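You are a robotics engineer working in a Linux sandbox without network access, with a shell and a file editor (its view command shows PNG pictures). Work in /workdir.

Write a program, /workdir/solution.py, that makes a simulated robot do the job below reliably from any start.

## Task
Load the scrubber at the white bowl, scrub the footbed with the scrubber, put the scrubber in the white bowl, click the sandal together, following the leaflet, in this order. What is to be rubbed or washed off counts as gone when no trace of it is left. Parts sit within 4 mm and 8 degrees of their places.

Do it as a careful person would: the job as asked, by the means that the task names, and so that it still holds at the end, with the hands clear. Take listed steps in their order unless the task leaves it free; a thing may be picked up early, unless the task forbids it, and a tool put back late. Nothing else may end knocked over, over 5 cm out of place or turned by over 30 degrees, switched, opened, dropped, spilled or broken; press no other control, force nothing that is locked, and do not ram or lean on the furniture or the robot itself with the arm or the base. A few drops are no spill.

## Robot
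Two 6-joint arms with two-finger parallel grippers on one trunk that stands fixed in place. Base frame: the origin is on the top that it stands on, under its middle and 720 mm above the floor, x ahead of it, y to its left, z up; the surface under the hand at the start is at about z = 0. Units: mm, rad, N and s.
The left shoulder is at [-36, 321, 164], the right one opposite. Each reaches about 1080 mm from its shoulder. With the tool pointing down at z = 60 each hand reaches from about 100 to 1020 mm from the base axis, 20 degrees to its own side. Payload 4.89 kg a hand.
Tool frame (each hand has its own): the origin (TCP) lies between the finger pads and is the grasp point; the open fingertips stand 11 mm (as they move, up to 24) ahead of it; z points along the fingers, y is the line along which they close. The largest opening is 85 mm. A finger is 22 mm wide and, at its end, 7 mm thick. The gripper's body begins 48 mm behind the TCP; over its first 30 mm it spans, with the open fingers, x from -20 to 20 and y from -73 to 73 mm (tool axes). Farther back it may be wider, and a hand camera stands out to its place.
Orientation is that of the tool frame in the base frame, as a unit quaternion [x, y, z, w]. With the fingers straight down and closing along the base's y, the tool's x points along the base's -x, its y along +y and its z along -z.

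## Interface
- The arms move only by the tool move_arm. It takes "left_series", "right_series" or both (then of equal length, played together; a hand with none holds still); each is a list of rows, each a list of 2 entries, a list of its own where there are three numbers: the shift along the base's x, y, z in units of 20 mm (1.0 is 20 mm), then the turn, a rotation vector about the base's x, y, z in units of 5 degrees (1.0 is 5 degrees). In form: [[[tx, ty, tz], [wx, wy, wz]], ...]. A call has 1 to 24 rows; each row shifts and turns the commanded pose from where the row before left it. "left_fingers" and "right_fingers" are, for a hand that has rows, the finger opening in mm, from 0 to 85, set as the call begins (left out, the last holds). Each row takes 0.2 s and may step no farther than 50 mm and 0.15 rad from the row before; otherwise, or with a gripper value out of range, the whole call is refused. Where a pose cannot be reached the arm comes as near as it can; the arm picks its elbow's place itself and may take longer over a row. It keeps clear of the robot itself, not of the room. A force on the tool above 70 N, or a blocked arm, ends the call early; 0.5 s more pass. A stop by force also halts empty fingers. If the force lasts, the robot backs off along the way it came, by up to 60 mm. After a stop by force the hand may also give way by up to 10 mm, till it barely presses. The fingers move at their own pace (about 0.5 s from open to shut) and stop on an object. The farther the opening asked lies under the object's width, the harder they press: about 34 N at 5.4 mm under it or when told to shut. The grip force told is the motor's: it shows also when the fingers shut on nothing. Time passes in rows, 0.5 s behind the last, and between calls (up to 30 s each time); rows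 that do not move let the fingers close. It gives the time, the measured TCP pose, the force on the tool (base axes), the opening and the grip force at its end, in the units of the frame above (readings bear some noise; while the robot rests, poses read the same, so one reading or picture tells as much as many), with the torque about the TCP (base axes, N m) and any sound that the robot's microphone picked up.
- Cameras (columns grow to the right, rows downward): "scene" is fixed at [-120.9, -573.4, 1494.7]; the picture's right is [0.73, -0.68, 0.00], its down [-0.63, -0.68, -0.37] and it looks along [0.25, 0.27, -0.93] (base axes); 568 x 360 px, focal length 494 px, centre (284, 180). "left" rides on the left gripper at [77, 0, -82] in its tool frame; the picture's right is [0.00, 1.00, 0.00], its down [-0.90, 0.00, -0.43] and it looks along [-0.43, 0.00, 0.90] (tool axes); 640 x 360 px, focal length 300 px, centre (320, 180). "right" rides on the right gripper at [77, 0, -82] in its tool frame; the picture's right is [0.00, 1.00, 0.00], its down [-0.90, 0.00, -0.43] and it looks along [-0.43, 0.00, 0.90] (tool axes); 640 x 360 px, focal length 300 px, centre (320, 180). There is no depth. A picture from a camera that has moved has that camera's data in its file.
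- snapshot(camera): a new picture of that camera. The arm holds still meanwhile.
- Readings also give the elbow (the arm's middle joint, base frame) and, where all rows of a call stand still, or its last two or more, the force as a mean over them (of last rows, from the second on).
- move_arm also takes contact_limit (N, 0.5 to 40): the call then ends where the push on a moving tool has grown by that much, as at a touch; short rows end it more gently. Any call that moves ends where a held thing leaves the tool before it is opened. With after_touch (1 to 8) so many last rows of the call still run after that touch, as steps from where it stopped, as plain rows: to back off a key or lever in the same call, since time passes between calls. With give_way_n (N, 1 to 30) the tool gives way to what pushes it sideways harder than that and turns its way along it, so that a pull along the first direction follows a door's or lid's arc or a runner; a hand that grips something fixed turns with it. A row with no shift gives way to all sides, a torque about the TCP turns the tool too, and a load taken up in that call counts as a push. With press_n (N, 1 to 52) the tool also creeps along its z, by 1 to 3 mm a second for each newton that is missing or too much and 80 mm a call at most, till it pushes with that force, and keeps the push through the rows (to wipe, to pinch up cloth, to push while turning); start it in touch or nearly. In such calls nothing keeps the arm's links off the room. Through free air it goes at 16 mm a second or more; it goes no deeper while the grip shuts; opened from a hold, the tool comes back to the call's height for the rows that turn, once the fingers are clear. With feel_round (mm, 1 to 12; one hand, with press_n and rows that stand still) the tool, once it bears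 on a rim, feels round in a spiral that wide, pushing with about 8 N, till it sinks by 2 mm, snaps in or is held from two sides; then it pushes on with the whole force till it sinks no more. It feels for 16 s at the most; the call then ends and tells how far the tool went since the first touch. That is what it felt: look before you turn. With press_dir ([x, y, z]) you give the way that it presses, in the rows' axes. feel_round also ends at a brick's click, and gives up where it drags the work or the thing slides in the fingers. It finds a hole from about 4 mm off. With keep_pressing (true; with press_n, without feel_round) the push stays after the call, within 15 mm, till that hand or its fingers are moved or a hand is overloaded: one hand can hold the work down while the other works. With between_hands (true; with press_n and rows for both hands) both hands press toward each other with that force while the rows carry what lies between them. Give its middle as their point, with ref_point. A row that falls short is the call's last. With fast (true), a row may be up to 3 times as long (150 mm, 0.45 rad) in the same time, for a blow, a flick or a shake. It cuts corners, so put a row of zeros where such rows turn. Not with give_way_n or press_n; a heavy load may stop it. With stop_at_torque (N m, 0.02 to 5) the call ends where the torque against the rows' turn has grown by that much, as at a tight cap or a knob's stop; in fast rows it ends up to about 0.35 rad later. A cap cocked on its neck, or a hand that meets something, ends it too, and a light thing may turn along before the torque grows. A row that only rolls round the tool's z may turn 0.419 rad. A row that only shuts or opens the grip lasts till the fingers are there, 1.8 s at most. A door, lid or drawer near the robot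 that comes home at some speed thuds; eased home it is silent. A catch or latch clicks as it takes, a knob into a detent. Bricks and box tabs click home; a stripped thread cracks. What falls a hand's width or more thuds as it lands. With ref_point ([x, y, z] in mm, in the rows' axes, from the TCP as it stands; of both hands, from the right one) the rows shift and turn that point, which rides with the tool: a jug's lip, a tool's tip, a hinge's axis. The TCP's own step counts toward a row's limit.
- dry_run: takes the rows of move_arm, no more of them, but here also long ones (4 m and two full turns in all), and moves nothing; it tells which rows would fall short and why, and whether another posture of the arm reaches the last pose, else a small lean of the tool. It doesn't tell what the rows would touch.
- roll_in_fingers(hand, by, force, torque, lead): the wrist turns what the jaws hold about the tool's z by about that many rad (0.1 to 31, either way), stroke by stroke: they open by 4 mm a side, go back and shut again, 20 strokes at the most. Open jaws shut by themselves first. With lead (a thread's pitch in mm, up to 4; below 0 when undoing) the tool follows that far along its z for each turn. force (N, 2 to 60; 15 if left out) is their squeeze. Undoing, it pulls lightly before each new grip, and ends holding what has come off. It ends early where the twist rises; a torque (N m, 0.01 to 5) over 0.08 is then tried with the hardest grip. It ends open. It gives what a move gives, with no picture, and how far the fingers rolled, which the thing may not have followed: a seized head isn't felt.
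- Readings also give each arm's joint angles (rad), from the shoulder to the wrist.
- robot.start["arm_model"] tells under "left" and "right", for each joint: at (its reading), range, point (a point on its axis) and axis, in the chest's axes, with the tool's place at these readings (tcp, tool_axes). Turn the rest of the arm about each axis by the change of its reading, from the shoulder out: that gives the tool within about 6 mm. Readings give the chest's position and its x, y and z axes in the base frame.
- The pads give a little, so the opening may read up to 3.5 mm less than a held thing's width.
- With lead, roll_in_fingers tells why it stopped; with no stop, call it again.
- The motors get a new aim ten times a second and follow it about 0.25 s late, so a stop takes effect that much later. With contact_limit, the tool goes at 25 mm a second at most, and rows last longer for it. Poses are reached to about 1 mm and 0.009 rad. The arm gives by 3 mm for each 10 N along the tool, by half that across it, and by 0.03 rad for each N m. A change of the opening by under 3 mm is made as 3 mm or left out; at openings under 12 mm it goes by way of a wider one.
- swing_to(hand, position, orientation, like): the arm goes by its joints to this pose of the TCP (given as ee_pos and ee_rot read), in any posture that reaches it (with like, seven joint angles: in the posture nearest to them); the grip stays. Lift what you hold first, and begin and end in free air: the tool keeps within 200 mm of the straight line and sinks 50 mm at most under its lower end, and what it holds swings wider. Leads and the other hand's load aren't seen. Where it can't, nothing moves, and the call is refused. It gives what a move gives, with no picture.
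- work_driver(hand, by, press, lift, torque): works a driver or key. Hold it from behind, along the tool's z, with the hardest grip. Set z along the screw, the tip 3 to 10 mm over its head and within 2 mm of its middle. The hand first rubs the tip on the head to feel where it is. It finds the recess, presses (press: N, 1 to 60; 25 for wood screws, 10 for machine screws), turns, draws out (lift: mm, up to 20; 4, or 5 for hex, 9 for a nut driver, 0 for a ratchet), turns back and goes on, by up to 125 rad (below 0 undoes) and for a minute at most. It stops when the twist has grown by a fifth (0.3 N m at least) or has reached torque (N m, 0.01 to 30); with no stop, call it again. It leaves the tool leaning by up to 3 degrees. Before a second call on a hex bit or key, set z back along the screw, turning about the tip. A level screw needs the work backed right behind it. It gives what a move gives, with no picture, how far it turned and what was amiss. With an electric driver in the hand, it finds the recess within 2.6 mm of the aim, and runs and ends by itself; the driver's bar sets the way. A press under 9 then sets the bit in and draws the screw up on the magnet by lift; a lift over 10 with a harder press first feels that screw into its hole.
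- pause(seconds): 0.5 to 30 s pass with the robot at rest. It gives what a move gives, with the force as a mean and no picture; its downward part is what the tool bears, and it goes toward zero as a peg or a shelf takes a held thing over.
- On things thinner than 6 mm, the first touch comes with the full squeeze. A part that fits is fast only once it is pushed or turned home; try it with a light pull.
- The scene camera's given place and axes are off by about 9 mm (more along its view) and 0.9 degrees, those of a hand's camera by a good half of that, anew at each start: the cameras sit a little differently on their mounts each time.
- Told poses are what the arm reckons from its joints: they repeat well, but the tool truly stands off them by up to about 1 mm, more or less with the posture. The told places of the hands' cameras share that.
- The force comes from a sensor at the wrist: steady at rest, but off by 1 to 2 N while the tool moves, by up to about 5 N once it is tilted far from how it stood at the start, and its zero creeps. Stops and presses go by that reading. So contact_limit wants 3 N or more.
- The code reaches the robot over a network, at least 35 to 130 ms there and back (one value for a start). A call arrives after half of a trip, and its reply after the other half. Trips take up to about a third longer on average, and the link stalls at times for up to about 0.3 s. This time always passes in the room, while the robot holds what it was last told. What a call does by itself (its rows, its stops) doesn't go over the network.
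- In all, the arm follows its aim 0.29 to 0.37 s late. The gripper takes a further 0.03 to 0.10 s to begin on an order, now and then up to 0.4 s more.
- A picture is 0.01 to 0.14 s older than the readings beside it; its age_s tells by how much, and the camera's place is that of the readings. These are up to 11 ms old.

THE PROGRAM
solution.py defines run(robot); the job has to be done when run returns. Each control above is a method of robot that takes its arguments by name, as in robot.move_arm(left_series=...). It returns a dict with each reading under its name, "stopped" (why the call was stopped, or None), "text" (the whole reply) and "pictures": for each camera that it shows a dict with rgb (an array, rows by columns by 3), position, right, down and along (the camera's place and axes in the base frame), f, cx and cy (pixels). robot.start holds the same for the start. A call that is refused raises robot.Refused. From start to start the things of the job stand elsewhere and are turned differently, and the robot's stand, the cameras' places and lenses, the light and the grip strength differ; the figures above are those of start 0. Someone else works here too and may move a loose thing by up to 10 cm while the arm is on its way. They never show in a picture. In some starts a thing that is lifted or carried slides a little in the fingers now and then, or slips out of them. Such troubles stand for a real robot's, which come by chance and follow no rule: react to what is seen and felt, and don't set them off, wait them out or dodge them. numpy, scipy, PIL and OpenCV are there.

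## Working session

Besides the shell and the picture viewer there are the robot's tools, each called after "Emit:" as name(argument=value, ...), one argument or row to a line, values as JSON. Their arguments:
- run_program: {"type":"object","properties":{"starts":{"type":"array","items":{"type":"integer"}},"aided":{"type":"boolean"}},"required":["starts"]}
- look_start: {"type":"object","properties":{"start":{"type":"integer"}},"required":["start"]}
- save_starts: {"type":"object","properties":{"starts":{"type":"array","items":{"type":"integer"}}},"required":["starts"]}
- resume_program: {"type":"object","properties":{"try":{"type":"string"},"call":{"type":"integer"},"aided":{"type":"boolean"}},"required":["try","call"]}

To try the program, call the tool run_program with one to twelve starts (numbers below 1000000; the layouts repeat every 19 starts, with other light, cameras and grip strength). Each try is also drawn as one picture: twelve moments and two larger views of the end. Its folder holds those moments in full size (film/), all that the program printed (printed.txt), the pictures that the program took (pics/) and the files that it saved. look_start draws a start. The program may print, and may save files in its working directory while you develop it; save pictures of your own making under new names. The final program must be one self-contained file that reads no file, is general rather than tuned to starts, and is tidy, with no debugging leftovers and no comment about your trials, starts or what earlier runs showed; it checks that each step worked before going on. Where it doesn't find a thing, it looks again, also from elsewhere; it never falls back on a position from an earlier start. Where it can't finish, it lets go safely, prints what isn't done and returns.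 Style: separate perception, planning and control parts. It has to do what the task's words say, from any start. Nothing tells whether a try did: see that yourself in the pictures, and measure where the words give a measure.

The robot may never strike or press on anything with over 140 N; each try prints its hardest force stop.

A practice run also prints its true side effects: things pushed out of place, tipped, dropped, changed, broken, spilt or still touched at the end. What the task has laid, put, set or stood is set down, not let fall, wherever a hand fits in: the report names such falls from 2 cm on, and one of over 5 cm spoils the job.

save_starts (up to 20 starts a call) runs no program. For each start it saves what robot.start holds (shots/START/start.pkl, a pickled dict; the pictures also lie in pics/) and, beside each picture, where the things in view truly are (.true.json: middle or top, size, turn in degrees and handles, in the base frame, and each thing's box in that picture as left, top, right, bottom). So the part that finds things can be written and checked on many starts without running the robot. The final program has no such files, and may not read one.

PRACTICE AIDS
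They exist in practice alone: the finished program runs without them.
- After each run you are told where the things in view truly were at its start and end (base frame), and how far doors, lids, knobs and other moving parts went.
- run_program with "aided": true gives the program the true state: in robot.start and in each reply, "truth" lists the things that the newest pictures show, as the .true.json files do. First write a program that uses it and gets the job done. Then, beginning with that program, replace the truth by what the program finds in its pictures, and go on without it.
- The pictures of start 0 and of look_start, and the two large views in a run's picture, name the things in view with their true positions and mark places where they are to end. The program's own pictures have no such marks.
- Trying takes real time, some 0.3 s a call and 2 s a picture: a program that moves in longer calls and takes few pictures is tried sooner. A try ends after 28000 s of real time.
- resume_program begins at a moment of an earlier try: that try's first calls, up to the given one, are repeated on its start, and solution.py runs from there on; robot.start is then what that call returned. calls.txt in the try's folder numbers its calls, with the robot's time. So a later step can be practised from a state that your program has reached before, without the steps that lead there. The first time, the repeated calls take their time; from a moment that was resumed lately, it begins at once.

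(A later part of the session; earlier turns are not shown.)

```bash
cd /workdir; cat src/c_perception.py
```

```text
# ======================================================================================
# Perception
# ======================================================================================

READING_NOISE = np.array([1.6, 1.6, 0.9])


def ramp(values, zero, one):
    return np.clip((values - zero) / (one - zero), 0, 1)


def sample(image, pixels):
    """The image at an array of (column, row) places with two leading axes."""
    pixels = pixels.astype(np.float32)
    return cv2.remap(image, pixels[..., 0], pixels[..., 1], cv2.INTER_LINEAR, borderMode=cv2.BORDER_REPLICATE)


def pick(image, pixels):
    """The image at the nearest whole pixels; the border stands for all that lies outside."""
    whole = (pixels + 0.5).astype(int)
    return image[np.clip(whole[..., 1], 0, image.shape[0] - 1), np.clip(whole[..., 0], 0, image.shape[1] - 1)]


def blurred(image, spread=1.0):
    return cv2.GaussianBlur(image, (0, 0), spread)


def disc(radius):
    return cv2.getStructuringElement(cv2.MORPH_ELLIPSE, (2 * radius + 1,) * 2)


def told_pose(picture):
    axes = Rotation.from_matrix(np.array([picture[key] for key in ("right", "down", "along")]).T)
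    return pose_of(axes.as_matrix(), picture["position"])


class Camera:
    """A hand's camera: its told mount, how it truly sits there and how it shows grey."""

    def __init__(self, tool, picture):
        off = (inverse(tool @ MOUNT) @ told_pose(picture))[:3, 3]
        self.mount = MOUNT @ shift(np.where(np.abs(off) > READING_NOISE, off, 0))
        self.correction, self.grey = np.eye(4), np.full(3, 125.0)


class View:
    """One picture of a hand's camera, with the place that it was taken from."""

    def __init__(self, camera, picture, opening):
        self.camera, self.opening, self.rgb = camera, opening, picture["rgb"]
        self.told = told_pose(picture)
        self.tool = self.told @ inverse(camera.mount)
        self.focal, self.centre = picture["f"], np.array([picture["cx"], picture["cy"]]) - 0.5
        self.held = None
        self.cache = {}

    @property
    def pose(self):
        return self.told @ self.camera.correction

    def from_tool(self, tool=np.eye(4)):
        """The same picture in a world that has the tool at the given pose."""
        view = copy.copy(self)
        view.told, view.tool, view.held = tool @ self.camera.mount, tool, None
        return view

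    def project(self, points):
        local = carry(inverse(self.pose), points)
        return self.focal * local[..., :2] / np.maximum(local[..., 2:], 5.0) + self.centre

    def rays(self, pixels):
        flat = (pixels - self.centre) / self.focal
        return unit(np.concatenate([flat, np.ones_like(flat[..., :1])], -1) @ self.pose[:3, :3].T)

    def cover(self, pieces, pose, margin=0):
        """The mask of the pixels that the pieces fill."""
        mask = np.zeros(self.rgb.shape[:2], np.uint8)
        for piece in pieces:
            corners = np.clip(self.project(carry(pose, piece)), -2000, 2000)
            cv2.fillConvexPoly(mask, cv2.convexHull(np.round(corners * 8).astype(np.int32)), 1, shift=3)
        return cv2.dilate(mask, np.ones((2 * margin + 1,) * 2, np.uint8))

    def clear(self, hiding=()):
        """The mask of the pixels that neither the hand, its load nor the given things hide."""
        if "hand" not in self.cache:
            boxes = hand_boxes(self.opening)[:8]
            self.cache["hand"] = self.cover([box(*ends.T) for ends in boxes], self.tool, 2)
        hidden = self.cache["hand"].copy()
        for thing, pose in hiding:
            hidden |= self.cover(thing.body.pieces, pose, 2)
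        if self.held:
            hidden |= self.cover(self.held[0].body.pieces, self.tool @ self.held[1], 5)
        hidden[:2] = hidden[-2:] = hidden[:, :2] = hidden[:, -2:] = 1
        return 1 - hidden

    @property
    def colour(self):
        """The picture in units of the table's grey."""
        return blurred(self.rgb / self.camera.grey, 0.6).astype(np.float32)

    def look(self, name):
        """How much each pixel looks like the named material, from 0 to 1."""
        if name not in self.cache:
            self.cache[name] = material(self.colour, name).astype(np.float32)
        return self.cache[name]


def material(colour, name):
    red, green, blue = cv2.split(colour)
    light = (red + green + blue) / 3
    warm = (red - blue) / (3 * light + 0.16)
    leafy = (green - (red + blue) / 2) / (3 * light + 0.16)
    plain = ramp(np.hypot(warm, leafy), 0.13, 0.04)
    return {
        "dark": lambda: np.maximum(plain * ramp(light, 0.9, 0.4), ramp(light, 0.42, 0.25)),
        "shade": lambda: ramp(light, 1.6, 0.4),
        "hole": lambda: ramp(light / cv2.dilate(light + 0.05, np.ones((9, 9))), 0.95, 0.5),
        "pale": lambda: plain * (ramp(light, 0.3, 0.6) + ramp(light, 0.6, 1.2)) / 2,
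        "white": lambda: ramp(np.hypot(warm, leafy), 0.16, 0.08) * ramp(light, 0.7, 1.6),
        "cream": lambda: ramp(warm, 0.008, 0.028) * ramp(warm, 0.11, 0.08) * ramp(np.abs(leafy), 0.05, 0.03),
        "green": lambda: ramp(leafy, 0.04, 0.17) * ramp(warm, 0.2, 0.1),
        "blue": lambda: ramp(warm, -0.06, -0.24),
        "orange": lambda: ramp(warm, 0.2, 0.36) * ramp(np.abs(leafy + 0.01), 0.11, 0.06),
        "red": lambda: ramp(leafy, -0.06, -0.14),
        "yellow": lambda: ramp(warm, 0.2, 0.33) * ramp(leafy, 0.02, 0.07),
    }[name]()


def outline(view, shape, pose, clear, spacing=3.0):
    """Points on the shape's visible outline: their places in space and picture, and their normals."""
    corners = carry(pose, shape.corners)
    if shape.front is not None and unit(view.pose[:3, 3] - corners[0]) @ pose[:3, :3] @ shape.front < 0.25:
        return np.zeros((0, 3)), np.zeros((0, 2)), np.zeros((0, 2))
    flat = view.project(corners)
    hulls = [cv2.convexHull(piece, returnPoints=False)[:, 0] + first
             for first, piece in zip(np.r_[0, shape.splits], np.split(flat.astype(np.float32), shape.splits))]
    starts, ends = np.concatenate(hulls), np.concatenate([np.roll(hull, -1) for hull in hulls])
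    sides = flat[ends] - flat[starts]
    lengths, outward = np.linalg.norm(sides, axis=1) + 1e-9, unit(sides) @ [[0, -1], [1, 0]]
    passed = np.cumsum(lengths)
    at = np.arange(spacing / 2, passed[-1], max(spacing, passed[-1] / 1500))
    side = np.searchsorted(passed, at)
    rest = ((passed[side] - at) / lengths[side])[:, None]
    points = corners[starts[side]] * rest + corners[ends[side]] * (1 - rest)
    pixels, normals = view.project(points), outward[side]
    beyond = (pixels + 0.1 * normals) @ outward.T - (flat[starts] * outward).sum(axis=1)
    beyond = np.maximum.reduceat(beyond, np.cumsum([0] + [len(hull) for hull in hulls[:-1]]), axis=1)
    keep = (beyond.min(axis=1) > 0) & (pick(clear, pixels) == 1)
    return points[keep], pixels[keep], normals[keep]


def find_edges(view, look, pixels, normals, reach):
    """For each point, the way along its normal to the material's edge, and how plain that edge is."""
    if "colour" not in view.cache:
        view.cache["colour"] = view.colour
    steps = np.arange(-reach - 2, reach + 2.01, 0.5)
    lines = pixels[:, None] + steps[:, None] * normals[:, None]
    aside = (normals @ [[0, 1], [-1, 0]])[:, None]
    colour = sum(sample(view.cache["colour"], lines + k * aside) for k in (-1, 0, 1)) / 3
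    likeness = sample(view.look(look), lines)
    change = colour[:, 2:] - colour[:, :-2]
    slope = np.linalg.norm(change - 0.5 * change.mean(axis=2, keepdims=True), axis=2)
    before, middle, after = slope[:, 2:-4], slope[:, 3:-3], slope[:, 4:-2]
    contrast = np.clip(likeness[:, :-8] - likeness[:, 8:], 0, 1)
    sharp = np.clip(likeness[:, 3:-5] - likeness[:, 5:-3], 0, 1)
    score = (middle >= np.maximum(before, after)) * np.sqrt(middle * contrast * sharp)
    best = (score * np.exp(-0.7 * (steps[4:-4] / reach) ** 2)).argmax(axis=1)
    chosen = np.arange(len(best)), best
    bend = np.minimum(before[chosen] - 2 * middle[chosen] + after[chosen], -1e-6)
    offsets = steps[4:-4][best] + 0.25 * np.clip((before[chosen] - after[chosen]) / bend, -1, 1)
    return offsets, ramp(contrast[chosen], 0.08, 0.3) * ramp(middle[chosen], 0.008, 0.03) * (score[chosen] > 0)


Fit = collections.namedtuple("Fit", "pose support seen squash", defaults=[0.0])
LOOSE, FLAT = (20, 20, 10, 20, 20, 20), (20, 20, 2, 0.02, 0.02, 20)


def refine(shapes, sights, start, leeway=LOOSE, reaches=(6, 4, 3, 2, 2, 2), squash=None):
    """Moves a pose till the shapes' outlines lie on the edges in the (view, clear mask) sights.

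    The leeway says how far the pose may be from the start, in shifts and turns along the world's
    axes. Where a squash is given (the share by which jaws narrow the thing along the world's y),
    it is fitted too. The support of the result is the share of the outline with an edge under it.
    """
    pose, stiffness = start, 1 / np.r_[leeway, 1e-6 if squash is None else 0.05] ** 2
    centre = shapes[0].corners.mean(axis=0)
    start_pivot = start @ shift(centre)
    squash = start_squash = squash or 0.0
    support = seen = 0
    for reach in reaches:
        pivot = pose @ shift(centre)
        rows, misses, weights, tally = [], [], [], collections.defaultdict(list)
        for (view, clear), shape in itertools.product(sights, shapes):
            points, pixels, normals = outline(view, shape, np.diag((1, 1 - squash, 1, 1)) @ pose, clear)
            if shape.weight == 0 or len(points) == 0:
                continue
            offsets, plainness = find_edges(view, shape.look, pixels, normals, reach)
            depth = carry(inverse(view.pose), points)[:, 2:]
            pull = np.c_[normals * view.focal, -(normals * (pixels - view.centre)).sum(axis=1)] / depth
            pull = pull @ view.pose[:3, :3].T
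            rows.append(np.c_[pull, np.radians(np.cross(points - pivot[:3, 3], pull)), -pull[:, 1] * points[:, 1]])
            misses.append(offsets)
            weights.append(plainness * shape.weight)
            tally[shape].append(plainness * ramp(np.abs(offsets), 1.8, 0.8))
        if not rows:
            return Fit(pose, 0.0, 0, squash)
        rows, misses, weights = np.vstack(rows), np.concatenate(misses), np.concatenate(weights)
        drift = np.r_[pivot[:3, 3] - start_pivot[:3, 3], rotation_between(start_pivot, pivot), squash - start_squash]
        step = np.zeros(7)
        for _ in range(4):
            trust = weights / (1 + ((misses - rows @ step) / (0.3 * reach)) ** 2)
            step = np.linalg.solve(rows.T * trust @ rows + np.diag(stiffness),
                                   rows.T * trust @ misses - stiffness * drift)
        pose, squash = nudged(pivot, step[:6]) @ shift(-centre), squash + step[6]
        hits = [np.concatenate(parts) for parts in tally.values()]
        support = np.average([part.mean() for part in hits], weights=[len(part) ** 0.5 for part in hits])
        seen = sum(len(part) for part in hits)
    return Fit(pose, support, seen, squash)


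def sweep(shapes, sights, pose, offsets):
    """A coarse score of the pose for each of many level shifts."""
    total, count = np.zeros(len(offsets)), np.full(len(offsets), 15.0)
    for (view, clear), shape in itertools.product(sights, shapes):
        points, pixels, normals = outline(view, shape, pose, np.ones_like(clear), 7.0)
        if shape.weight == 0 or len(points) == 0:
            continue
        middle = points.mean(axis=0)
        moved = pixels + (view.project(middle + offsets) - view.project(middle))[:, None]
        likeness, visible = view.look(shape.look), pick(clear, moved)
        contrast = pick(likeness, moved - 2.5 * normals) - pick(likeness, moved + 3.0 * normals)
        total += (contrast * visible).sum(axis=1)
        count += visible.sum(axis=1)
    return total / count


def grid(xs, ys, z=0.0):
    return np.stack([*np.meshgrid(xs, ys, indexing="ij"), np.full((len(xs), len(ys)), z)], -1)


def likely_poses(thing, shapes, sights, area, rests, floor):
    """Rough poses at which the shapes, seen from above, stand out in the area ((x from, to), (y from, to))."""
    cell, found = 3.0, []
    half = int(thing.radius / cell) + 7
    cells = grid(*[np.arange(low - half * cell, high + half * cell, cell) for low, high in area])
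    for rest in rests:
        shown = [shape for shape in shapes
                 if shape.weight and (shape.front is None or rest[2, :3] @ shape.front > 0.5)]
        if not shown:
            continue
        shares, sizes = [], [(stencil(shape, rest, half, cell) > 0).sum() ** 0.75 for shape in shown]
        for shape in shown:
            total, seen = np.zeros(cells.shape[:2]), np.zeros(cells.shape[:2])
            level = cells + (floor + carry(rest, shape.corners)[:, 2].mean()) * Z
            for view, clear in sights:
                pixels = view.project(level)
                total += pick(view.look(shape.look), pixels) * pick(clear, pixels)
                seen += pick(clear, pixels)
            shares.append((total / (seen + 0.3)).astype(np.float32))
        upright = rest[2, 2] > 0.99
        whole = 1 if upright and thing.round else 180 if upright and len(thing.alike) > 1 else 360
        yaws = np.arange(0, whole, min(15, 500 // thing.radius))
        scores = np.array([np.average([cv2.filter2D(share, -1, stencil(shape, turn(Z, yaw) @ rest, half, cell))
                                       for shape, share in zip(shown, shares)], axis=0, weights=sizes)
                           for yaw in yaws])
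        peaks = scores == maximum_filter(scores, (3, 5, 5), mode=("wrap", "nearest", "nearest"))
        peaks[:, :half] = peaks[:, -half:] = peaks[:, :, :half] = peaks[:, :, -half:] = False
        places = np.argwhere(peaks & (scores > 0.04))
        for k, i, j in places[np.argsort(-scores[tuple(places.T)])[:int(10 + thing.radius / 2)]]:
            found.append(shift(cells[i, j] + floor * Z) @ turn(Z, yaws[k]) @ rest)
    return found


def stencil(shape, pose, half, cell):
    """A filter that weighs the shape's footprint against the band around it."""
    inside = np.zeros((2 * half + 1,) * 2, np.uint8)
    for piece in shape.pieces:
        corners = carry(pose, piece)[:, 1::-1] / cell + half
        cv2.fillConvexPoly(inside, cv2.convexHull(np.round(corners * 8).astype(np.int32)), 1, shift=3)
    band = cv2.dilate(inside, disc(5)) - inside
    return (inside / inside.sum() - band / band.sum()).astype(np.float32)


def best_sights(sights, thing, pose, count):
    """The sights that show most of the thing."""
    points = carry(pose, thing.skin[::max(1, len(thing.skin) // 60)])
    shares = [pick(clear, view.project(points)).mean() for view, clear in sights]
    return [sights[k] for k in np.argsort(shares)[::-1][:count] if shares[k] > 0.15]


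def best_fit(thing, shapes, sights, guesses, leeway=LOOSE):
    """Sorts rough poses by a quick score, refines the better ones and returns the best fit."""
    steps = np.arange(-7.5, 7.6, 2.5)
    offsets, scored = grid(steps, steps).reshape(-1, 3), []
    for pose in guesses:
        near = best_sights(sights, thing, pose, 6)
        scores = sweep(shapes, near[:4], pose, offsets)
        scored.append((scores.max(), shift(offsets[scores.argmax()]) @ pose, near))
    scored.sort(key=lambda entry: -entry[0])
    fits = [refine(shapes, near, pose, leeway, (8, 6, 4, 4, 3, 2, 2)) for _, pose, near in scored[:5]]
    return max(fits, key=lambda fit: fit.support * fit.seen / (fit.seen + 20), default=Fit(np.eye(4), 0.0, 0))


# --- Calibration of a hand's camera ---------------------------------------------------


def table_grey(views):
    """The colour in which the pictures show what is grey."""
    pixels = np.vstack([view.rgb[:210:4, ::4].reshape(-1, 3) for view in views]).astype(float)
    pixels = pixels[(pixels.min(axis=1) > 50) & (pixels.max(axis=1) < 235)]
    tint = np.ones(3)
    for tolerance in (0.3, 0.15, 0.08):
        balanced = pixels / tint
        grey = pixels[np.ptp(balanced, axis=1) < tolerance * balanced.max(axis=1)]
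        tint = np.median(grey / grey.mean(axis=1, keepdims=True), axis=0)
    return tint * np.median(grey.mean(axis=1))


def common_points(views):
    """Rows of (view, other view, column, row, other column, other row) that show the same spot."""
    sift, features, rows = cv2.SIFT_create(contrastThreshold=0.02), [], []
    for view in views:
        keys, looks = sift.detectAndCompute(cv2.cvtColor(view.rgb, cv2.COLOR_RGB2GRAY), view.clear())
        features.append((np.array([key.pt for key in keys]) - 0.25, looks))
    for i, j in itertools.combinations(range(len(views)), 2):
        if min(len(features[i][0]), len(features[j][0])) > 2:
            rows += [(i, j, *features[i][0][best.queryIdx], *features[j][0][best.trainIdx])
                     for best, second in cv2.BFMatcher().knnMatch(features[i][1], features[j][1], k=2)
                     if best.distance < 0.72 * second.distance]
    rows = np.array(rows).reshape(-1, 6)
    return rows[np.linalg.norm(rows[:, 2:4] - rows[:, 4:], axis=1) > 5]


def sight_lines(views, pairs):
    """Origins and directions of the two sight lines of each pair."""
    poses, lines = np.array([view.pose for view in views]), []
    for which, pixels in ((pairs[:, 0], pairs[:, 2:4]), (pairs[:, 1], pairs[:, 4:])):
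        flat = np.c_[(pixels - views[0].centre) / views[0].focal, np.ones(len(pairs))]
        own = poses[which.astype(int)]
        lines += [own[:, :3, 3], unit(np.einsum("nij,nj->ni", own[:, :3, :3], flat))]
    return lines


def skew(views, pairs):
    """By how many pixels the sight lines of each pair miss each other."""
    start, ray, other_start, other_ray = sight_lines(views, pairs)
    base = other_start - start
    scale = np.hypot(*[np.linalg.norm(np.cross(line, base), axis=1) for line in (ray, other_ray)])
    return views[0].focal * (np.cross(ray, other_ray) * base).sum(axis=1) / (scale + 1e-6)


def calibrate(camera, views):
    """Fits the camera's seat on its mount to views with open fingers; returns the spots that it saw.

    Spots seen from several places give its turn; the hand's own fingers then give its place.
    """
    camera.grey = table_grey(views)
    pairs = common_points(views)
    pairs = pairs[np.abs(skew(views, pairs)) < 20]
    pads = finger_pads(FULL_OPENING)
    fingers = []

    def misses(step):
        camera.correction = nudged(np.eye(4), step)
        on_fingers = [((view.project(points) - edges) * normals).sum(axis=1) * trust
                      for view, points, edges, normals, trust in fingers]
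        return np.concatenate([skew(views, pairs), *on_fingers, step * (0.02, 0.02, 0.02, 0.1, 0.1, 0.1)])

    step = np.zeros(6)
    for reach in (0, 0, 6, 3, 2):
        fingers = []
        for view in views if reach else ():
            own = view.from_tool()
            points, pixels, normals = outline(own, pads, np.eye(4), np.ones(view.rgb.shape[:2], np.uint8))
            free = (points[:, 2] > 6) | ((points[:, 0] < 0) & (points[:, 2] > -22))
            points, pixels, normals = points[free], pixels[free], normals[free]
            offsets, plainness = find_edges(own, pads.look, pixels, normals, reach)
            fingers.append((own, points, pixels + offsets[:, None] * normals, normals, 0.5 * plainness))
        step = least_squares(misses, step, loss="cauchy", f_scale=0.5 if step.any() else 2.0).x
    misses(step)
    for view in views:
        view.cache.clear()
    return meeting_points(views, pairs[np.abs(skew(views, pairs)) < 0.5])


def meeting_points(views, pairs):
    start, ray, other_start, other_ray = sight_lines(views, pairs)
    across = np.cross(ray, other_ray)
    spread = (across ** 2).sum(axis=1)
    distance = (np.cross(other_start - start, other_ray) * across).sum(axis=1) / (spread + 1e-9)
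    return (start + distance[:, None] * ray)[(spread > 0.01) & (distance > 80)]


# --- What stands in the way -----------------------------------------------------------


def standing_clutter(spots):
    """Points on what stands up from the table: clusters of spots, and a leaning sheet among them."""
    spots = spots[(spots[:, 2] > 35) & (spots[:, 2] < 300)]
    if len(spots) < 3:
        return np.zeros((0, 3))
    chance, sheet = np.random.default_rng(0), np.zeros((0, 3))
    for a, b, c in spots[chance.integers(len(spots), size=(600, 3))]:
        normal = unit(np.cross(b - a, c - a))
        on_it = spots[np.abs((spots - a) @ normal) < 2.5]
        if 0.2 < abs(normal[2]) < 0.75 and len(on_it) > len(sheet):
            sheet = on_it
    crowded = spots[np.array([len(near) for near in KDTree(spots).query_ball_point(spots, 8.0)]) >= 4]
    if len(sheet) < 20:
        return crowded
    middle = sheet.mean(axis=0)
    normal = np.linalg.svd(sheet - middle, full_matrices=False)[2][2]
    across = unit(np.cross(Z, normal))
    upward = np.cross(normal, across)
    low, high = np.percentile((sheet - middle) @ across, (2, 98))
    face = grid(np.arange(low - 110, high + 110, 8.0), np.arange(-300, 300, 8.0)).reshape(-1, 3)
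    face = middle + face[:, :1] * across + face[:, 1:2] * upward
    return np.vstack([crowded, face[(face[:, 2] > 0) & (face[:, 2] < 250)]])


# --- The things and their places ------------------------------------------------------

WORK_AREA = ((150, 520), (-680, 400))
RESTING = (4, 4, 0.7, 1, 1, 3)
LEVEL = (4, 4, 0.7, 0.02, 0.02, 3)
UNMOVED = (0.03,) * 6
IN_HAND, SLID = (1.5, 1, 3, 1, 1, 1), (0.01, 0.01, 3, 0.01, 0.01, 0.01)


def area_around(spot):
    return [(at - 160, at + 160) for at in spot[:2]]


def upright(thing, pose):
    """Of the poses that look alike, the one with the top most nearly up."""
    return max((pose @ spin for spin in thing.alike), key=lambda alike: round(alike[2, 2], 2))


def tilt_of(pose):
    return angle_between(pose[:3, 2], Z)


class Scene:
    """Where the things are believed to be, kept up to date from pictures."""

    def __init__(self):
        self.poses, self.fallen, self.mounted, self.clutter = {}, {}, [], np.zeros((0, 3))

    def shapes(self, thing):
        covered = [SEATS[part][1] for part in self.mounted]
        shapes = [thing.body] + [mark for mark in thing.marks if mark not in covered]
        if thing is SOLE and FOOTBED in self.mounted:
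            shapes.append(SEATED_FOOTBED)
        if thing is SOLE and WIDE_STRAP in self.mounted and STUD not in covered:
            shapes.append(SEATED_STUD)
        return shapes

    def sights(self, thing, views, others=()):
        """The views with masks that leave out what covers the thing, and the other things named."""
        if thing is FOOTBED:
            others = [part for part in self.mounted if part in STRAPS]
        elif thing is WIDE_STRAP and BUCKLE in self.mounted:
            others = [BUCKLE]
        hiding = [(other, self.poses[other]) for other in others if other in self.poses and other is not thing]
        return [(view, view.clear(hiding)) for view in views]

    def place(self, thing, pose):
        if thing is SOLE:
            for part in self.mounted:
                self.poses[part] = pose @ inverse(self.poses[SOLE]) @ self.poses[part]
        self.poses[thing] = upright(thing, pose)
        self.fallen.pop(thing, None)

    def lose(self, thing, pose):
        """Notes that a thing has fallen from the pose."""
        self.fallen[thing] = pose
        self.poses.pop(thing, None)

    def find(self, thing, views, area=WORK_AREA):
        """Searches the area for the thing, first standing as usual and then in its other rests."""
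        shapes, is_large = self.shapes(thing), thing in (SOLE, BOWL, CUP)
        others = (SOLE, *STRAPS) if thing in STRAPS else ()
        sights, unmasked = self.sights(thing, views, others), self.sights(thing, views)
        floor = TABLE_TOP if is_large or thing is SCRUBBER else 2 * BOARD_TOP if thing is FOOTBED else BOARD_TOP - 2
        fits = []
        for rest in thing.rests:
            guesses = likely_poses(thing, shapes, sights, area, [rest], floor)
            if thing in self.fallen and not fits:
                guesses += [at_height(self.fallen[thing], z) for z in (0, 8, 16, 22, 33)]
            fits.append(best_fit(thing, shapes, unmasked, guesses, FLAT if is_large else LOOSE))
            if is_clear(fits[-1], 0.7):
                break
        best = max(fits, key=lambda fit: fit.support * (fit.seen > 30))
        if is_clear(best, 0.52):
            self.place(thing, best.pose)
        return is_clear(best, 0.52)

    def follow(self, thing, views, leeway=RESTING, support=0.5):
        """Corrects the thing's pose from new views; fails if it is no longer about there."""
        shapes, sights = self.shapes(thing), self.sights(thing, views)
        fit = refine(shapes, sights, self.poses[thing], leeway)
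        if leeway is RESTING and np.radians(tilt_of(fit.pose)) * thing.radius < 2:
            level = pose_of(swing(fit.pose[:3, 2], Z) @ fit.pose, fit.pose[:3, 3])
            fit = refine(shapes, sights, level, LEVEL, (3, 2, 2))
        if is_clear(fit, support):
            self.place(thing, fit.pose)
        return is_clear(fit, support)

    def loose_parts_near(self, thing, distance):
        """The other parts, not yet mounted, within the distance of the thing, the nearest first."""
        aways = {part: gap(self.poses[part], self.poses[thing])[0] for part in SEATS
                 if part in self.poses and part not in self.mounted and part is not thing}
        return sorted((part for part in aways if aways[part] < distance), key=aways.get)

    def review(self, things, views):
        """Finds those of the things anew that the views do not show in their places."""
        for thing in things:
            if not self.follow(thing, views):
                self.find(thing, views, area_around(self.poses[thing][:3, 3]))

    def obstacles(self, *without):
        return np.vstack([self.clutter] + [carry(pose, thing.skin) for thing, pose in self.poses.items()
                                           if thing not in without])


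def misfit(thing, pose, goal):
    """How far a thing is from a goal, and by how much it is turned, as far as that matters."""
    away = np.linalg.norm(carry(pose, thing.middle) - carry(goal, thing.middle))
    if thing.round:
        return away, min(angle_between((pose @ alike)[:3, 2], goal[:3, 2]) for alike in thing.alike)
    return away, min(gap(pose @ alike, goal)[1] for alike in thing.alike)


def shows_in_bowl(view, bowl):
    """Whether the scrubber's handle shows within the bowl, seen from above."""
    room = view.cover([prism(circle(BOWL_RADIUS - 5), BOWL_FLOOR, 90)], bowl) * view.clear()
    return (view.look(SCRUBBER.body.look) * room).sum() > 0.02 * max(room.sum(), 2000)


def is_clear(fit, support):
    return fit.support >= support and fit.seen >= 25


def fit_in_hand(thing, view, guess, squash):
    """The pose of a held thing in the tool frame.

    Of the straps and the footbed too little shows to better the grasp's own precision, so only
    their sliding downward is followed unless they plainly sit otherwise.
    """
    tool = turn(Y, np.degrees(np.arctan2(guess[0, 2], -guess[2, 2])))
    own, start, shapes = view.from_tool(tool), tool @ guess, [thing.body] + thing.marks
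    sights, trusted = [(own, own.clear())], thing in (FOOTBED, *STRAPS)
    fit = max((refine(shapes, sights, shift(0, 0, drop) @ start, SLID if trusted else IN_HAND, squash=narrowing)
               for drop in (0, 4) for narrowing in {0.0, squash}), key=lambda fit: fit.support)
    if fit.support < (0.35 if trusted else 0.6):
        grasp = tool @ shift(0, 0, 15)
        for x, z, swivel in itertools.product((-8, 0, 8), (0, 7), (-12, 0, 12)):
            moved = shift(x, 0, z) @ grasp @ turn(Y, swivel) @ inverse(grasp) @ start
            other = refine(shapes, sights, moved, IN_HAND, (8, 6, 4, 3, 2, 2), squash)
            if other.support > max(fit.support + 0.1, 0.8 if trusted else 0.5) and other.seen > 0.6 * fit.seen:
                fit = other
    return fit._replace(pose=inverse(tool) @ fit.pose)


# --- Dirt -----------------------------------------------------------------------------

DIRT_CONTRAST = 0.055


def dirt_spots(views, pose):
    """The square millimetres of the footbed that are darker than their surroundings in every view of them."""
    cells = grid(np.arange(-120.0, 121), np.arange(-45.0, 46), FOOTBED_TOP)
    face = np.zeros(cells.shape[:2], np.uint8)
    cv2.fillPoly(face, [np.round(np.array(FOOTBED_KNOTS)[:, ::-1] + (45, 120)).astype(np.int32)], 1)
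    face = cv2.erode(face, disc(4))
    dirty, seen = np.ones_like(face), np.zeros_like(face)
    for view in views:
        pixels = view.project(carry(pose, cells))
        shown = face * pick(view.clear(), pixels)
        light = sample(view.colour.mean(axis=2), pixels) * shown
        plain = cv2.morphologyEx(light, cv2.MORPH_CLOSE, np.ones((5, 1)))
        plain = shown * blurred(plain * shown) / (blurred(shown * 1.0) + 1e-6)
        around = cv2.erode(np.where(cv2.dilate(shown, disc(5)), cv2.dilate(plain, disc(9)), np.inf), disc(9))
        dirty &= (plain < (1 - DIRT_CONTRAST) * around) | (shown == 0)
        seen |= shown
    return cells[(dirty & seen) == 1], seen.sum() / face.sum()
```

```bash
cd /workdir; cat src/d_planning.py src/e_control.py
```

```text
# ======================================================================================
# Planning
# ======================================================================================

WRIST_BACK, WRIST_LINK, WRIST_ASIDE, ARM_LENGTH, WRIST_RADIUS = 242.0, 100.0, 127.0, 813.0, 62.0
ROW_SHIFT, ROW_TURN = 42.0, 8.0
BOX_MARGINS = np.array([0, 0, 0.5, 0.5, 2, 2, 4, 4, 4, 4, 6, 5, 5])
NO_WAY = np.inf


class Reach:
    """The geometry of one arm: which tool poses suit it, and smooth ways between them."""

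    def __init__(self, base, sign):
        self.base, self.sign = np.asarray(base, float), sign

    def wrist(self, position, direction):
        """The wrist's centre, the normal of the arm's plane and the axis of the last but one joint."""
        centre = position - WRIST_BACK * direction
        out = centre - self.base
        aside = np.degrees(np.arcsin(min(1.0, WRIST_ASIDE / np.hypot(out[0], out[1]))))
        normal = turn(Z, bearing(out) + self.sign * aside)[:3, 1]
        return centre, normal, unit(np.cross(direction, normal))

    def joints(self, pose):
        centre, normal, axis = self.wrist(pose[:3, 3], pose[:3, 2])
        bend = centre - WRIST_LINK * axis
        return np.array([centre, bend, bend + self.sign * WRIST_ASIDE * normal])

    def roll(self, pose):
        """The angle of the last joint: zero with the camera toward the arm's base."""
        axis = self.wrist(pose[:3, 3], pose[:3, 2])[2]
        return np.degrees(np.arctan2(pose[:3, 1] @ axis, -pose[:3, 0] @ axis))

    def pose(self, position, direction, roll):
        axis = self.wrist(position, direction)[2]
        return pose_of(np.c_[-axis, np.cross(axis, direction), direction], position) @ turn(Z, roll)

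    def strain(self, pose):
        """A cost for the arm's posture at this pose."""
        centre, normal, _ = self.wrist(pose[:3, 3], pose[:3, 2])
        roll, out = abs(self.roll(pose)), np.linalg.norm((pose[:3, 3] - self.base)[:2])
        if (roll > 168 or abs(normal @ pose[:3, 2]) > 0.93 or np.linalg.norm((centre - self.base)[:2]) < 150
                or np.linalg.norm(self.joints(pose)[2] - self.base) > ARM_LENGTH - 7):
            return NO_WAY
        return roll / 200 + max(0, roll - 140) / 15 + tilt_of(pose @ DOWN) / 30 + max(0, 265 - out) / 30

    def within(self, pose):
        """The pose, drawn toward the arm's base if the arm is too short for it."""
        for _ in range(5):
            out = self.joints(pose)[2] - self.base
            pose = shift(-max(0.0, np.linalg.norm(out) - ARM_LENGTH) * unit(out * (1, 1, 0))) @ pose
        return pose

    def between(self, start, end):
        """Poses that swing round the arm's base from one pose to the other, without the first."""
        def spread(pose):
            out = pose[:3, 3] - self.base
            lean = rotation_between(np.eye(4), swing(-Z, pose[:3, 2]))
            return np.r_[np.hypot(out[0], out[1]), bearing(out), out[2], self.roll(pose), lean]

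        def poses(count):
            return [self.pose(self.base + turn(Z, around)[:3, :3] @ (out, 0, up),
                              -nudged(np.eye(4), np.r_[0, 0, 0, lean])[:3, 2], roll)
                    for out, around, up, roll, *lean in np.linspace(spread(start), spread(end), count + 1)]

        rough = poses(12)
        far, turned = 12 * np.max([gap(a, b) for a, b in zip(rough, rough[1:])], axis=0)
        return poses(int(max(far / ROW_SHIFT, turned / ROW_TURN)) + 1)[1:]


def straight(start, end, step=ROW_SHIFT):
    far, turned = gap(start, end)
    count = int(max(far / step, turned / ROW_TURN)) + 1
    whole = np.r_[end[:3, 3] - start[:3, 3], rotation_between(start, end)]
    return [nudged(start, whole * k / count) for k in range(1, count + 1)]


def lowest(pose, opening, load=None):
    """The height of the lowest point of the hand and of the points of its load."""
    boxes = hand_boxes(opening)
    heights = np.minimum(boxes[:, 0] * pose[2, :3], boxes[:, 1] * pose[2, :3]).sum(axis=1) + pose[2, 3]
    return min((heights - BOX_MARGINS).min(), NO_WAY if load is None else carry(pose, load)[:, 2].min())


def hand_clearance(pose, opening, obstacles):
    """How far the hand stays from the table and the points, up to 25 mm."""
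    local = carry(inverse(pose), obstacles)
    near = local[(np.abs(local[:, :2]) < (130, 110)).all(axis=1) & (local[:, 2] < 50)][:, None]
    boxes = hand_boxes(opening)
    distances = np.maximum(boxes[:, 0] - near, near - boxes[:, 1]).max(axis=2) - BOX_MARGINS
    return min(distances.min(initial=25), lowest(pose, opening))


def clearance(reach, pose, opening, obstacles):
    """The same for the hand and the wrist together."""
    joints = reach.joints(pose)
    high = obstacles[obstacles[:, 2] > joints[:, 2].min() - WRIST_RADIUS - 25]
    to_wrist = np.linalg.norm(high[:, None] - joints, axis=2) - WRIST_RADIUS
    over_table = joints[:, 2].min() - WRIST_RADIUS - 20
    return min(hand_clearance(pose, opening, obstacles), to_wrist.min(initial=25), over_table)


def route(reach, start, end, opening, obstacles, load=None, least_height=0.0):
    """The lowest clear way up, across and down from one pose to another."""
    if max(gap(start, end)) < 3:
        return [end]
    tall = obstacles[obstacles[:, 2] > 45]
    tree = KDTree(tall)

    def is_free(pose):
        return (lowest(pose, opening, load) > 62 and clearance(reach, pose, opening, tall) > 10
                and (load is None or tree.query(carry(pose, load), distance_upper_bound=15)[0].min() > 14))

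    for height in np.arange(max(least_height, min(start[2, 3], end[2, 3])), 520, 15.0).tolist() + [520.0]:
        first, last = (at_height(pose, max(height, pose[2, 3])) for pose in (start, end))
        across = reach.between(first, last)
        if all(is_free(pose) for pose in [first] + across):
            break
    way = straight(start, first) + across + straight(last, end)
    return [pose for before, pose in zip([start] + way, way) if max(gap(before, pose)) > 0.01] or [end]


def viewpoint(target, distance, yaw, slant):
    """The tool pose whose camera looks at the target, slanted from straight down toward the fingers."""
    hand = hand_pose((0, 0, 0), yaw, 25.45 - slant)
    camera = hand @ MOUNT
    return pose_of(hand, np.asarray(target) - distance * camera[:3, 2] - camera[:3, 3])


def stood_back(tool, back, height):
    """The tool pose raised and moved toward its camera's side, for a view of what it is to work on."""
    return shift(back * unit(tool[:3, 0] * (1, 1, 0)) + height * Z) @ tool


def viewpoints(reach, target, distance, obstacles, aside=0.0):
    """Clear poses that look at the target from different sides, or past a load in the hand."""
    facing = bearing(target - reach.base)
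    angles = (0, 20), (75, 20), (-75, 20), (0, 0), (125, 15), (-125, 15), (50, 40), (-50, 40), (40, -10), (-40, -10)
    for farther, (turned, slant) in itertools.product((0, 60), angles):
        pose = viewpoint(target, distance + farther, facing + turned, slant) @ shift(0, np.copysign(aside, turned), 0)
        if reach.strain(pose) < NO_WAY and clearance(reach, pose, FULL_OPENING, obstacles) > 12:
            yield pose


# --- Grips ----------------------------------------------------------------------------

Transfer = collections.namedtuple("Transfer", "cost grip pose approach goal")
APPROACH = 70.0
SPARE_TABLE = ((210, 300), (-230, 130))


@dataclasses.dataclass(eq=False)
class Grip:
    """A way to hold a thing."""

    tool: np.ndarray  # the tool's pose in the thing's frame
    width: float  # of the thing between the jaws
    opening: float  # of the jaws as they come
    release: float  # their opening to let go
    cost: float
    squash: float  # the share by which they narrow the thing
    plunge: float = 0.0  # how much deeper they go if nothing is in the way


def grips(frame, width, leans, cost=0.0, squash=0.0, play=9.0):
    """Grips whose fingertips meet at the frame's origin and close along its y.

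    The jaws come with much or little room to spare, and open by the play to let go.
    """
    found = []
    for lean, yaw, spare in itertools.product(leans, (0, 180), (16, 8)):
        tips = frame @ hand_pose((0, 0, 9 * abs(np.sin(np.radians(lean)))), yaw, lean)
        found.append(Grip(tips @ shift(0, 0, -fingertip(width)), width, width + spare, width + play,
                          cost + abs(lean) / 20 + (spare < 10), squash))
    return found


def leg_grips(strap, y, z, slope, depths):
    """Slanting grips on a strap's leg, which can turn it from its back to its side and from there to its feet."""
    found = []
    for spin, side, depth, lean in itertools.product(strap.alike, (1, -1), depths, (56.5, 48, 135)):
        frame = spin @ shift(side * (strap.width / 2 - depth), y, z) @ turn(X, slope) @ turn(Y, side * lean)
        found += grips(frame, 9.5, (0,), (depth != depths[0]) + (lean < 50), 0.3, 18.0)
    return found


def brim_grips(pad):
    """Grips from all sides on just the top of a pad that is hemmed in."""
    found = []
    for yaw in range(0, 180, 15):
        width = np.ptp(pad.body.corners @ turn(Z, yaw)[:3, 1])
        found += grips(shift(0, 0, PAD_HEIGHT - 3.4) @ turn(Z, yaw), width, (0,), 4 + width / 20)[1::2]
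    return [dataclasses.replace(grip, plunge=4.0) for grip in found]


def handle_grips(z, width, depth, leans):
    """Grips on the scrubber at a height, leaning from its axis, with the fingertips that deep past it."""
    return [grip for lean in leans
            for grip in grips(shift(0, 0, z) @ turn(Y, lean) @ shift(0, 0, -depth), width, (0,), abs(lean) / 30)]


def across_x(z):
    return shift(0, 0, z) @ turn(Z, 90)


SLIGHT, STEEP = (0, 10, -10, 20, -20), (0, 20, -20, 45, -45)

# Grips that can bring a thing to its goal, and further ones that can only lay it ready for those.
FINAL_GRIPS = {
    GREEN_PAD: grips(across_x(2.5), 34, SLIGHT),
    ORANGE_PAD: grips(across_x(2.5), 38, SLIGHT),
    BLUE_PAD: grips(across_x(2.5), 38, SLIGHT),
    FOOTBED: grips(shift(-34, 0, 2.8), 52, (0, 15, -15, 25, -25, 35, -35), squash=0.13),
    NARROW_STRAP: grips(across_x(28), 28, (0,), 0.0, 0.14) + grips(across_x(28), 28, (12, -12), 1.0, 0.14),
    WIDE_STRAP: grips(across_x(41), 42, (0,), 0.0, 0.12) + grips(across_x(41), 42, (12, -12), 1.0, 0.12),
    BUCKLE: grips(across_x(2.2), 32, SLIGHT) + grips(shift(0, 0, 2.2), 30, SLIGHT, 0.3),
    SCRUBBER: [dataclasses.replace(grip, cost=cost) for grip, cost in
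               zip(handle_grips(68, 24.6, 20, (-30, -40, 30, 40))[::4], (1.5, 2, 2.5, 3))],
}
HELPING_GRIPS = {
    GREEN_PAD: grips(across_x(2.5), 34, STEEP) + grips(shift(0, 0, 2.5), 54, STEEP) + brim_grips(GREEN_PAD),
    ORANGE_PAD: grips(across_x(2.5), 38, STEEP) + grips(shift(0, 0, 2.5), 30, STEEP) + brim_grips(ORANGE_PAD),
    BLUE_PAD: grips(across_x(2.5), 38, STEEP) + brim_grips(BLUE_PAD)[:2],
    FOOTBED: FINAL_GRIPS[FOOTBED],
    NARROW_STRAP: FINAL_GRIPS[NARROW_STRAP] + leg_grips(NARROW_STRAP, 49.3, 13, 7, (10,)),
    WIDE_STRAP: FINAL_GRIPS[WIDE_STRAP] + leg_grips(WIDE_STRAP, 42.2, 15, 2, (14, 10)),
    BUCKLE: [grip for face in (np.eye(4), shift(0, 0, 10) @ FLIP) for grip in
             grips(face @ across_x(2.2), 32, STEEP) + grips(face @ shift(0, 0, 2.2), 30, STEEP)],
    SCRUBBER: handle_grips(68, 24.6, 8, (0, 30)) + handle_grips(68, 24.6, 3, (-55, -65))
    + handle_grips(40, 17, 3, (-92,)) + handle_grips(40, 17, 0, (-92,)),
}


def variants(thing, pose):
    """The poses that the thing has just as well."""
    spins = [turn(Z, yaw) for yaw in range(0, 360, 15)] if thing.round else [np.eye(4)]
    return [pose @ alike @ spin for alike in thing.alike for spin in spins
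            if not (thing.round and alike[0, 0] < 0)]


def crowding(reach, tool, approach, openings, obstacles):
    """A cost for how tight it is at the tool pose and on the way to it."""
    room = min(clearance(reach, tool, opening, obstacles) for opening in openings)
    for back in (8, 20, 40, APPROACH):
        if room > 0.3:
            room = min(room, clearance(reach, shift(back * approach) @ tool, openings[0], obstacles))
    return NO_WAY if room <= 0.3 else max(0.0, 2.2 - room)


def transfers(reach, thing, pose, options, goals, here, there):
    """Ways to take the thing and bring it to one of the (cost, pose) goals, the cheapest first.

    The points here and there are what is in the way at the two ends.
    """
    skin, found = carry(pose, thing.skin), []
    here = here[np.linalg.norm(here - pose[:3, 3], axis=1) < 420]
    for grip in options:
        openings, picks = (grip.opening, grip.width), []
        for variant in variants(thing, pose):
            tool = variant @ grip.tool
            if tool[2, 2] < -0.6:
                picks.append((reach.strain(tool), variant, tool))
        taken = []
        for strain, variant, tool in sorted(picks, key=lambda entry: entry[0]):
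            approach = unit(-tool[:3, 2] + (variant[:3, 2] if variant[2, 2] > 0.8 else Z))
            if strain < NO_WAY and len(taken) < 5 and clearance(reach, tool, openings[0], skin) > 0.3:
                cost = strain + crowding(reach, tool, approach, openings, here)
                taken += [(cost, variant, approach)] * int(cost < NO_WAY)
        if not taken:
            continue
        puts = sorted(((cost + reach.strain(goal @ grip.tool), k) for k, (cost, goal) in enumerate(goals)))
        given = []
        for cost, k in puts[:60]:
            if cost < NO_WAY and len(given) < 3:
                tool = goals[k][1] @ grip.tool
                cost += max(crowding(reach, tool, way, (grip.release, grip.width), there)
                            for way in (Z, -tool[:3, 2]))
                given += [(cost, goals[k][1])] * int(cost < NO_WAY)
        found += [Transfer(grip.cost + take + give, grip, variant, approach, goal)
                  for take, variant, approach in taken for give, goal in given]
    return sorted(found, key=lambda transfer: transfer.cost)


def free_places(thing, board, obstacles, rests):
    """Goals on the board or the table from which the thing can be taken again, with a cost for little room."""
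    outline_points, grip, goals = thing.skin[::len(thing.skin) // 150 + 1], FINAL_GRIPS[thing][0], []
    on_board = carry(board, grid(np.arange(-120, 121, 24), np.arange(-84, 101, 24), BOARD_TOP).reshape(-1, 3))
    on_table = grid(*[np.arange(low, high + 1, 30) for low, high in SPARE_TABLE]).reshape(-1, 3)
    for spots, extra in ((on_board, 0.0), (on_table, 0.5)):
        standing = obstacles[obstacles[:, 2] > spots[0, 2] + 3]
        tree, few = KDTree(standing[:, :2]), standing[::3]
        for spot, yaw, rest in itertools.product(spots, range(0, 360, 30), rests):
            goal = shift(spot) @ turn(Z, yaw) @ rest
            points = carry(goal, outline_points)
            if spot[2] > 0 and (np.abs(carry(inverse(board), points)[:, :2]) > BOARD_HALF - 5).any():
                continue
            room = tree.query(points[:, :2], distance_upper_bound=40)[0].min()
            if room > 12 and (rest[2, 2] < 0.5 or hand_clearance(goal @ grip.tool, grip.opening, few) > 2):
                goals.append((extra + max(0.0, 35 - room) / 8, goal))
    return goals


# --- Scrubbing ------------------------------------------------------------------------

SCRUB_END, SCRUB_SIDE, SCRUB_ADVANCE = 99.0, 14.0, 4.5


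def strokes(start, end):
    """Points on the footbed for crosswise strokes that advance from one x to another."""
    count = int(abs(end - start) / SCRUB_ADVANCE) + 1
    xs = np.r_[[start] * 4, np.linspace(start, end, 2 * count + 1), [end] * 4]
    return [(x, SCRUB_SIDE * (0, 1, 0, -1)[k % 4], FOOTBED_TOP) for k, x in enumerate(xs)]


# ======================================================================================
# Control
# ======================================================================================

SQUEEZE, LEAST_HOLD = 7.5, 1.8
GIVE_PER_NEWTON = 0.3


class Setback(Exception):
    """A step did not work; it can be tried again."""


class OutOfReach(Setback):
    """The arm fell short of a pose."""


class Dropped(Setback):
    """A thing has left the fingers at a pose."""

    def __init__(self, thing, pose):
        super().__init__(f"the {thing.name} slipped out of the fingers")
        self.thing, self.pose = thing, pose


class Unfinished(Exception):
    """A step keeps failing."""


def rows_through(start, poses):
    return [[((b[:3, 3] - a[:3, 3]) / 20).tolist(), (rotation_between(a, b) / 5).tolist()]
            for a, b in zip([start] + poses, poses)]


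def blend(a, b, share):
    return nudged(a, share * np.r_[b[:3, 3] - a[:3, 3], rotation_between(a, b)])


class Arm:
    """One arm with its hand and camera."""

    def __init__(self, robot, side):
        self.robot, self.side = robot, side
        base = np.add(robot.start["chest position"], robot.start["arm_model"][side]["point"][0])
        self.reach = Reach(base, 1 if side == "left" else -1)
        self.load = self.grip = self.in_hand = None
        self.snapped = False
        self.offset = np.zeros(6)
        self.take_readings(robot.start)
        self.pose = self.reading
        self.camera = Camera(self.reading, robot.start["pictures"][side])

    def take_readings(self, reply):
        rotation = Rotation.from_quat(reply[self.side + "_ee_rot"])
        self.reading = pose_of(rotation.as_matrix(), reply[self.side + "_ee_pos"])
        self.opening, self.squeeze = reply[self.side + "_grip_width"], reply[self.side + "_gripper_force"]
        self.force = np.array(reply[self.side + "_contact_force"])

    def call(self, poses, fingers=None, **options):
        """Plays up to 24 rows; returns why the call was stopped, if it was."""
        options[self.side + "_series"] = rows_through(self.pose, poses)
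        if fingers is not None:
            options[self.side + "_fingers"] = float(np.clip(fingers, 0, FULL_OPENING))
        try:
            reply = self.robot.move_arm(**options)
        except self.robot.Refused as refusal:
            raise Setback(f"a move was refused: {refusal}") from refusal
        self.take_readings(reply)
        self.snapped |= "snap" in reply["text"] or "click" in reply["text"]
        measured = nudged(self.reading, self.offset)
        arrived = not reply["stopped"] and "press_n" not in options and max(gap(measured, poses[-1])) < 1.5
        self.pose = blend(poses[-1], measured, 0.3) if arrived else measured
        if self.load and self.squeeze < LEAST_HOLD:
            lost, self.load = self.load, None
            raise Dropped(lost, self.pose @ self.in_hand)
        return reply["stopped"]

    def move(self, poses, fingers=None, resumes=8, **options):
        """Follows the poses; returns whether a touch ended the move.

        A stop for a lost load is a false alarm while the fingers still press, and the move then goes on.
        """
        poses = [self.reach.within(pose) for pose in poses]
        poses = [step for a, b in zip([self.pose] + poses, poses) for step in straight(a, b, ROW_SHIFT + 4)]
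        for first in range(0, len(poses), 24):
            part = poses[first:first + 24]
            stopped = self.call(part, fingers if first == 0 else None, **options)
            alarm = stopped and "left the tool" in stopped
            if alarm and resumes:
                nearest = np.argmin([max(gap(self.pose, pose)) for pose in part])
                return self.move(poses[first + nearest:], None, resumes - 1, **options)
            if stopped and not alarm and "contact_limit" in options:
                return True
            if stopped:
                raise Setback(f"the {self.side} arm was stopped: {stopped}")
            if "press_n" not in options and max(gap(self.pose, part[-1])) > 6:
                raise OutOfReach(f"the {self.side} arm fell short")
        return False

    def line(self, end, step=ROW_SHIFT):
        self.move(straight(self.pose, end, step))

    def feel(self, end, limit=4.0):
        """Goes slowly toward the pose; returns whether it touched something on the way."""
        return self.move(straight(self.pose, end, 5.0), contact_limit=limit)

    def press(self, force, rows=6):
        """Pushes down with the force and eases off again; returns the pose under the push."""
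        idle = self.force[2]
        self.move([self.pose] * rows, press_n=force, press_dir=[0, 0, -1])
        reached = self.pose
        for _ in range(3):
            if self.force[2] - idle > 2:
                self.call(straight(self.pose, raised(self.pose, GIVE_PER_NEWTON * (self.force[2] - idle)), 3.0))
                self.pose = nudged(self.reading, self.offset)
        return reached

    def set_fingers(self, opening):
        """Moves the fingers and waits till they are there or press on something."""
        self.move([self.pose] * 4, opening)
        for _ in range(2):
            if self.opening < opening - 1.5 or (self.opening > opening + 1.5 and self.squeeze < LEAST_HOLD):
                self.move([self.pose] * 3)

    def hold(self, thing, grip, pose):
        """Notes that the fingers have closed on a thing that was at the pose; they centre it."""
        in_hand = inverse(self.pose) @ pose
        self.in_hand = shift(0, inverse(grip.tool)[1, 3] - in_hand[1, 3], 0) @ in_hand
        self.load, self.grip = thing, grip

    def let_go(self):
        self.load = None
        self.set_fingers(self.grip.release)

    def swivel(self):
        """By how much the load has turned in the fingers."""
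        return angle_between(self.in_hand[:3, 2], inverse(self.grip.tool)[:3, 2])

    def look(self):
        """Takes a picture; its place is also the best reading of the tool's pose."""
        self.move([self.pose])
        view = View(self.camera, self.robot.snapshot(camera=self.side)["pictures"][self.side], self.opening)
        self.offset = np.r_[view.tool[:3, 3] - self.reading[:3, 3], rotation_between(self.reading, view.tool)]
        self.pose = pose_of(view.tool, blend(self.pose, view.tool, 0.6)[:3, 3])
        view.held = self.load and (self.load, self.in_hand)
        return view

    def can_reach(self, pose):
        """Asks the robot whether the hand can come down to the pose, and a little farther."""
        above = at_height(pose, max(pose[2, 3], 200))
        start = at_height(self.pose, max(self.pose[2, 3], 200))
        way = self.reach.between(start, above)
        way = [start] + way[:-1][::len(way) // 18 + 1] + [above, blend(above, pose, 0.6)]
        way = [self.reach.within(step) for step in way] + [pose, self.reach.within(raised(pose, -10))]
        try:
            reply = self.robot.dry_run(**{self.side + "_series": rows_through(self.pose, way)})
        except self.robot.Refused:
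            return False
        return "would fall short" not in reply["text"]
```

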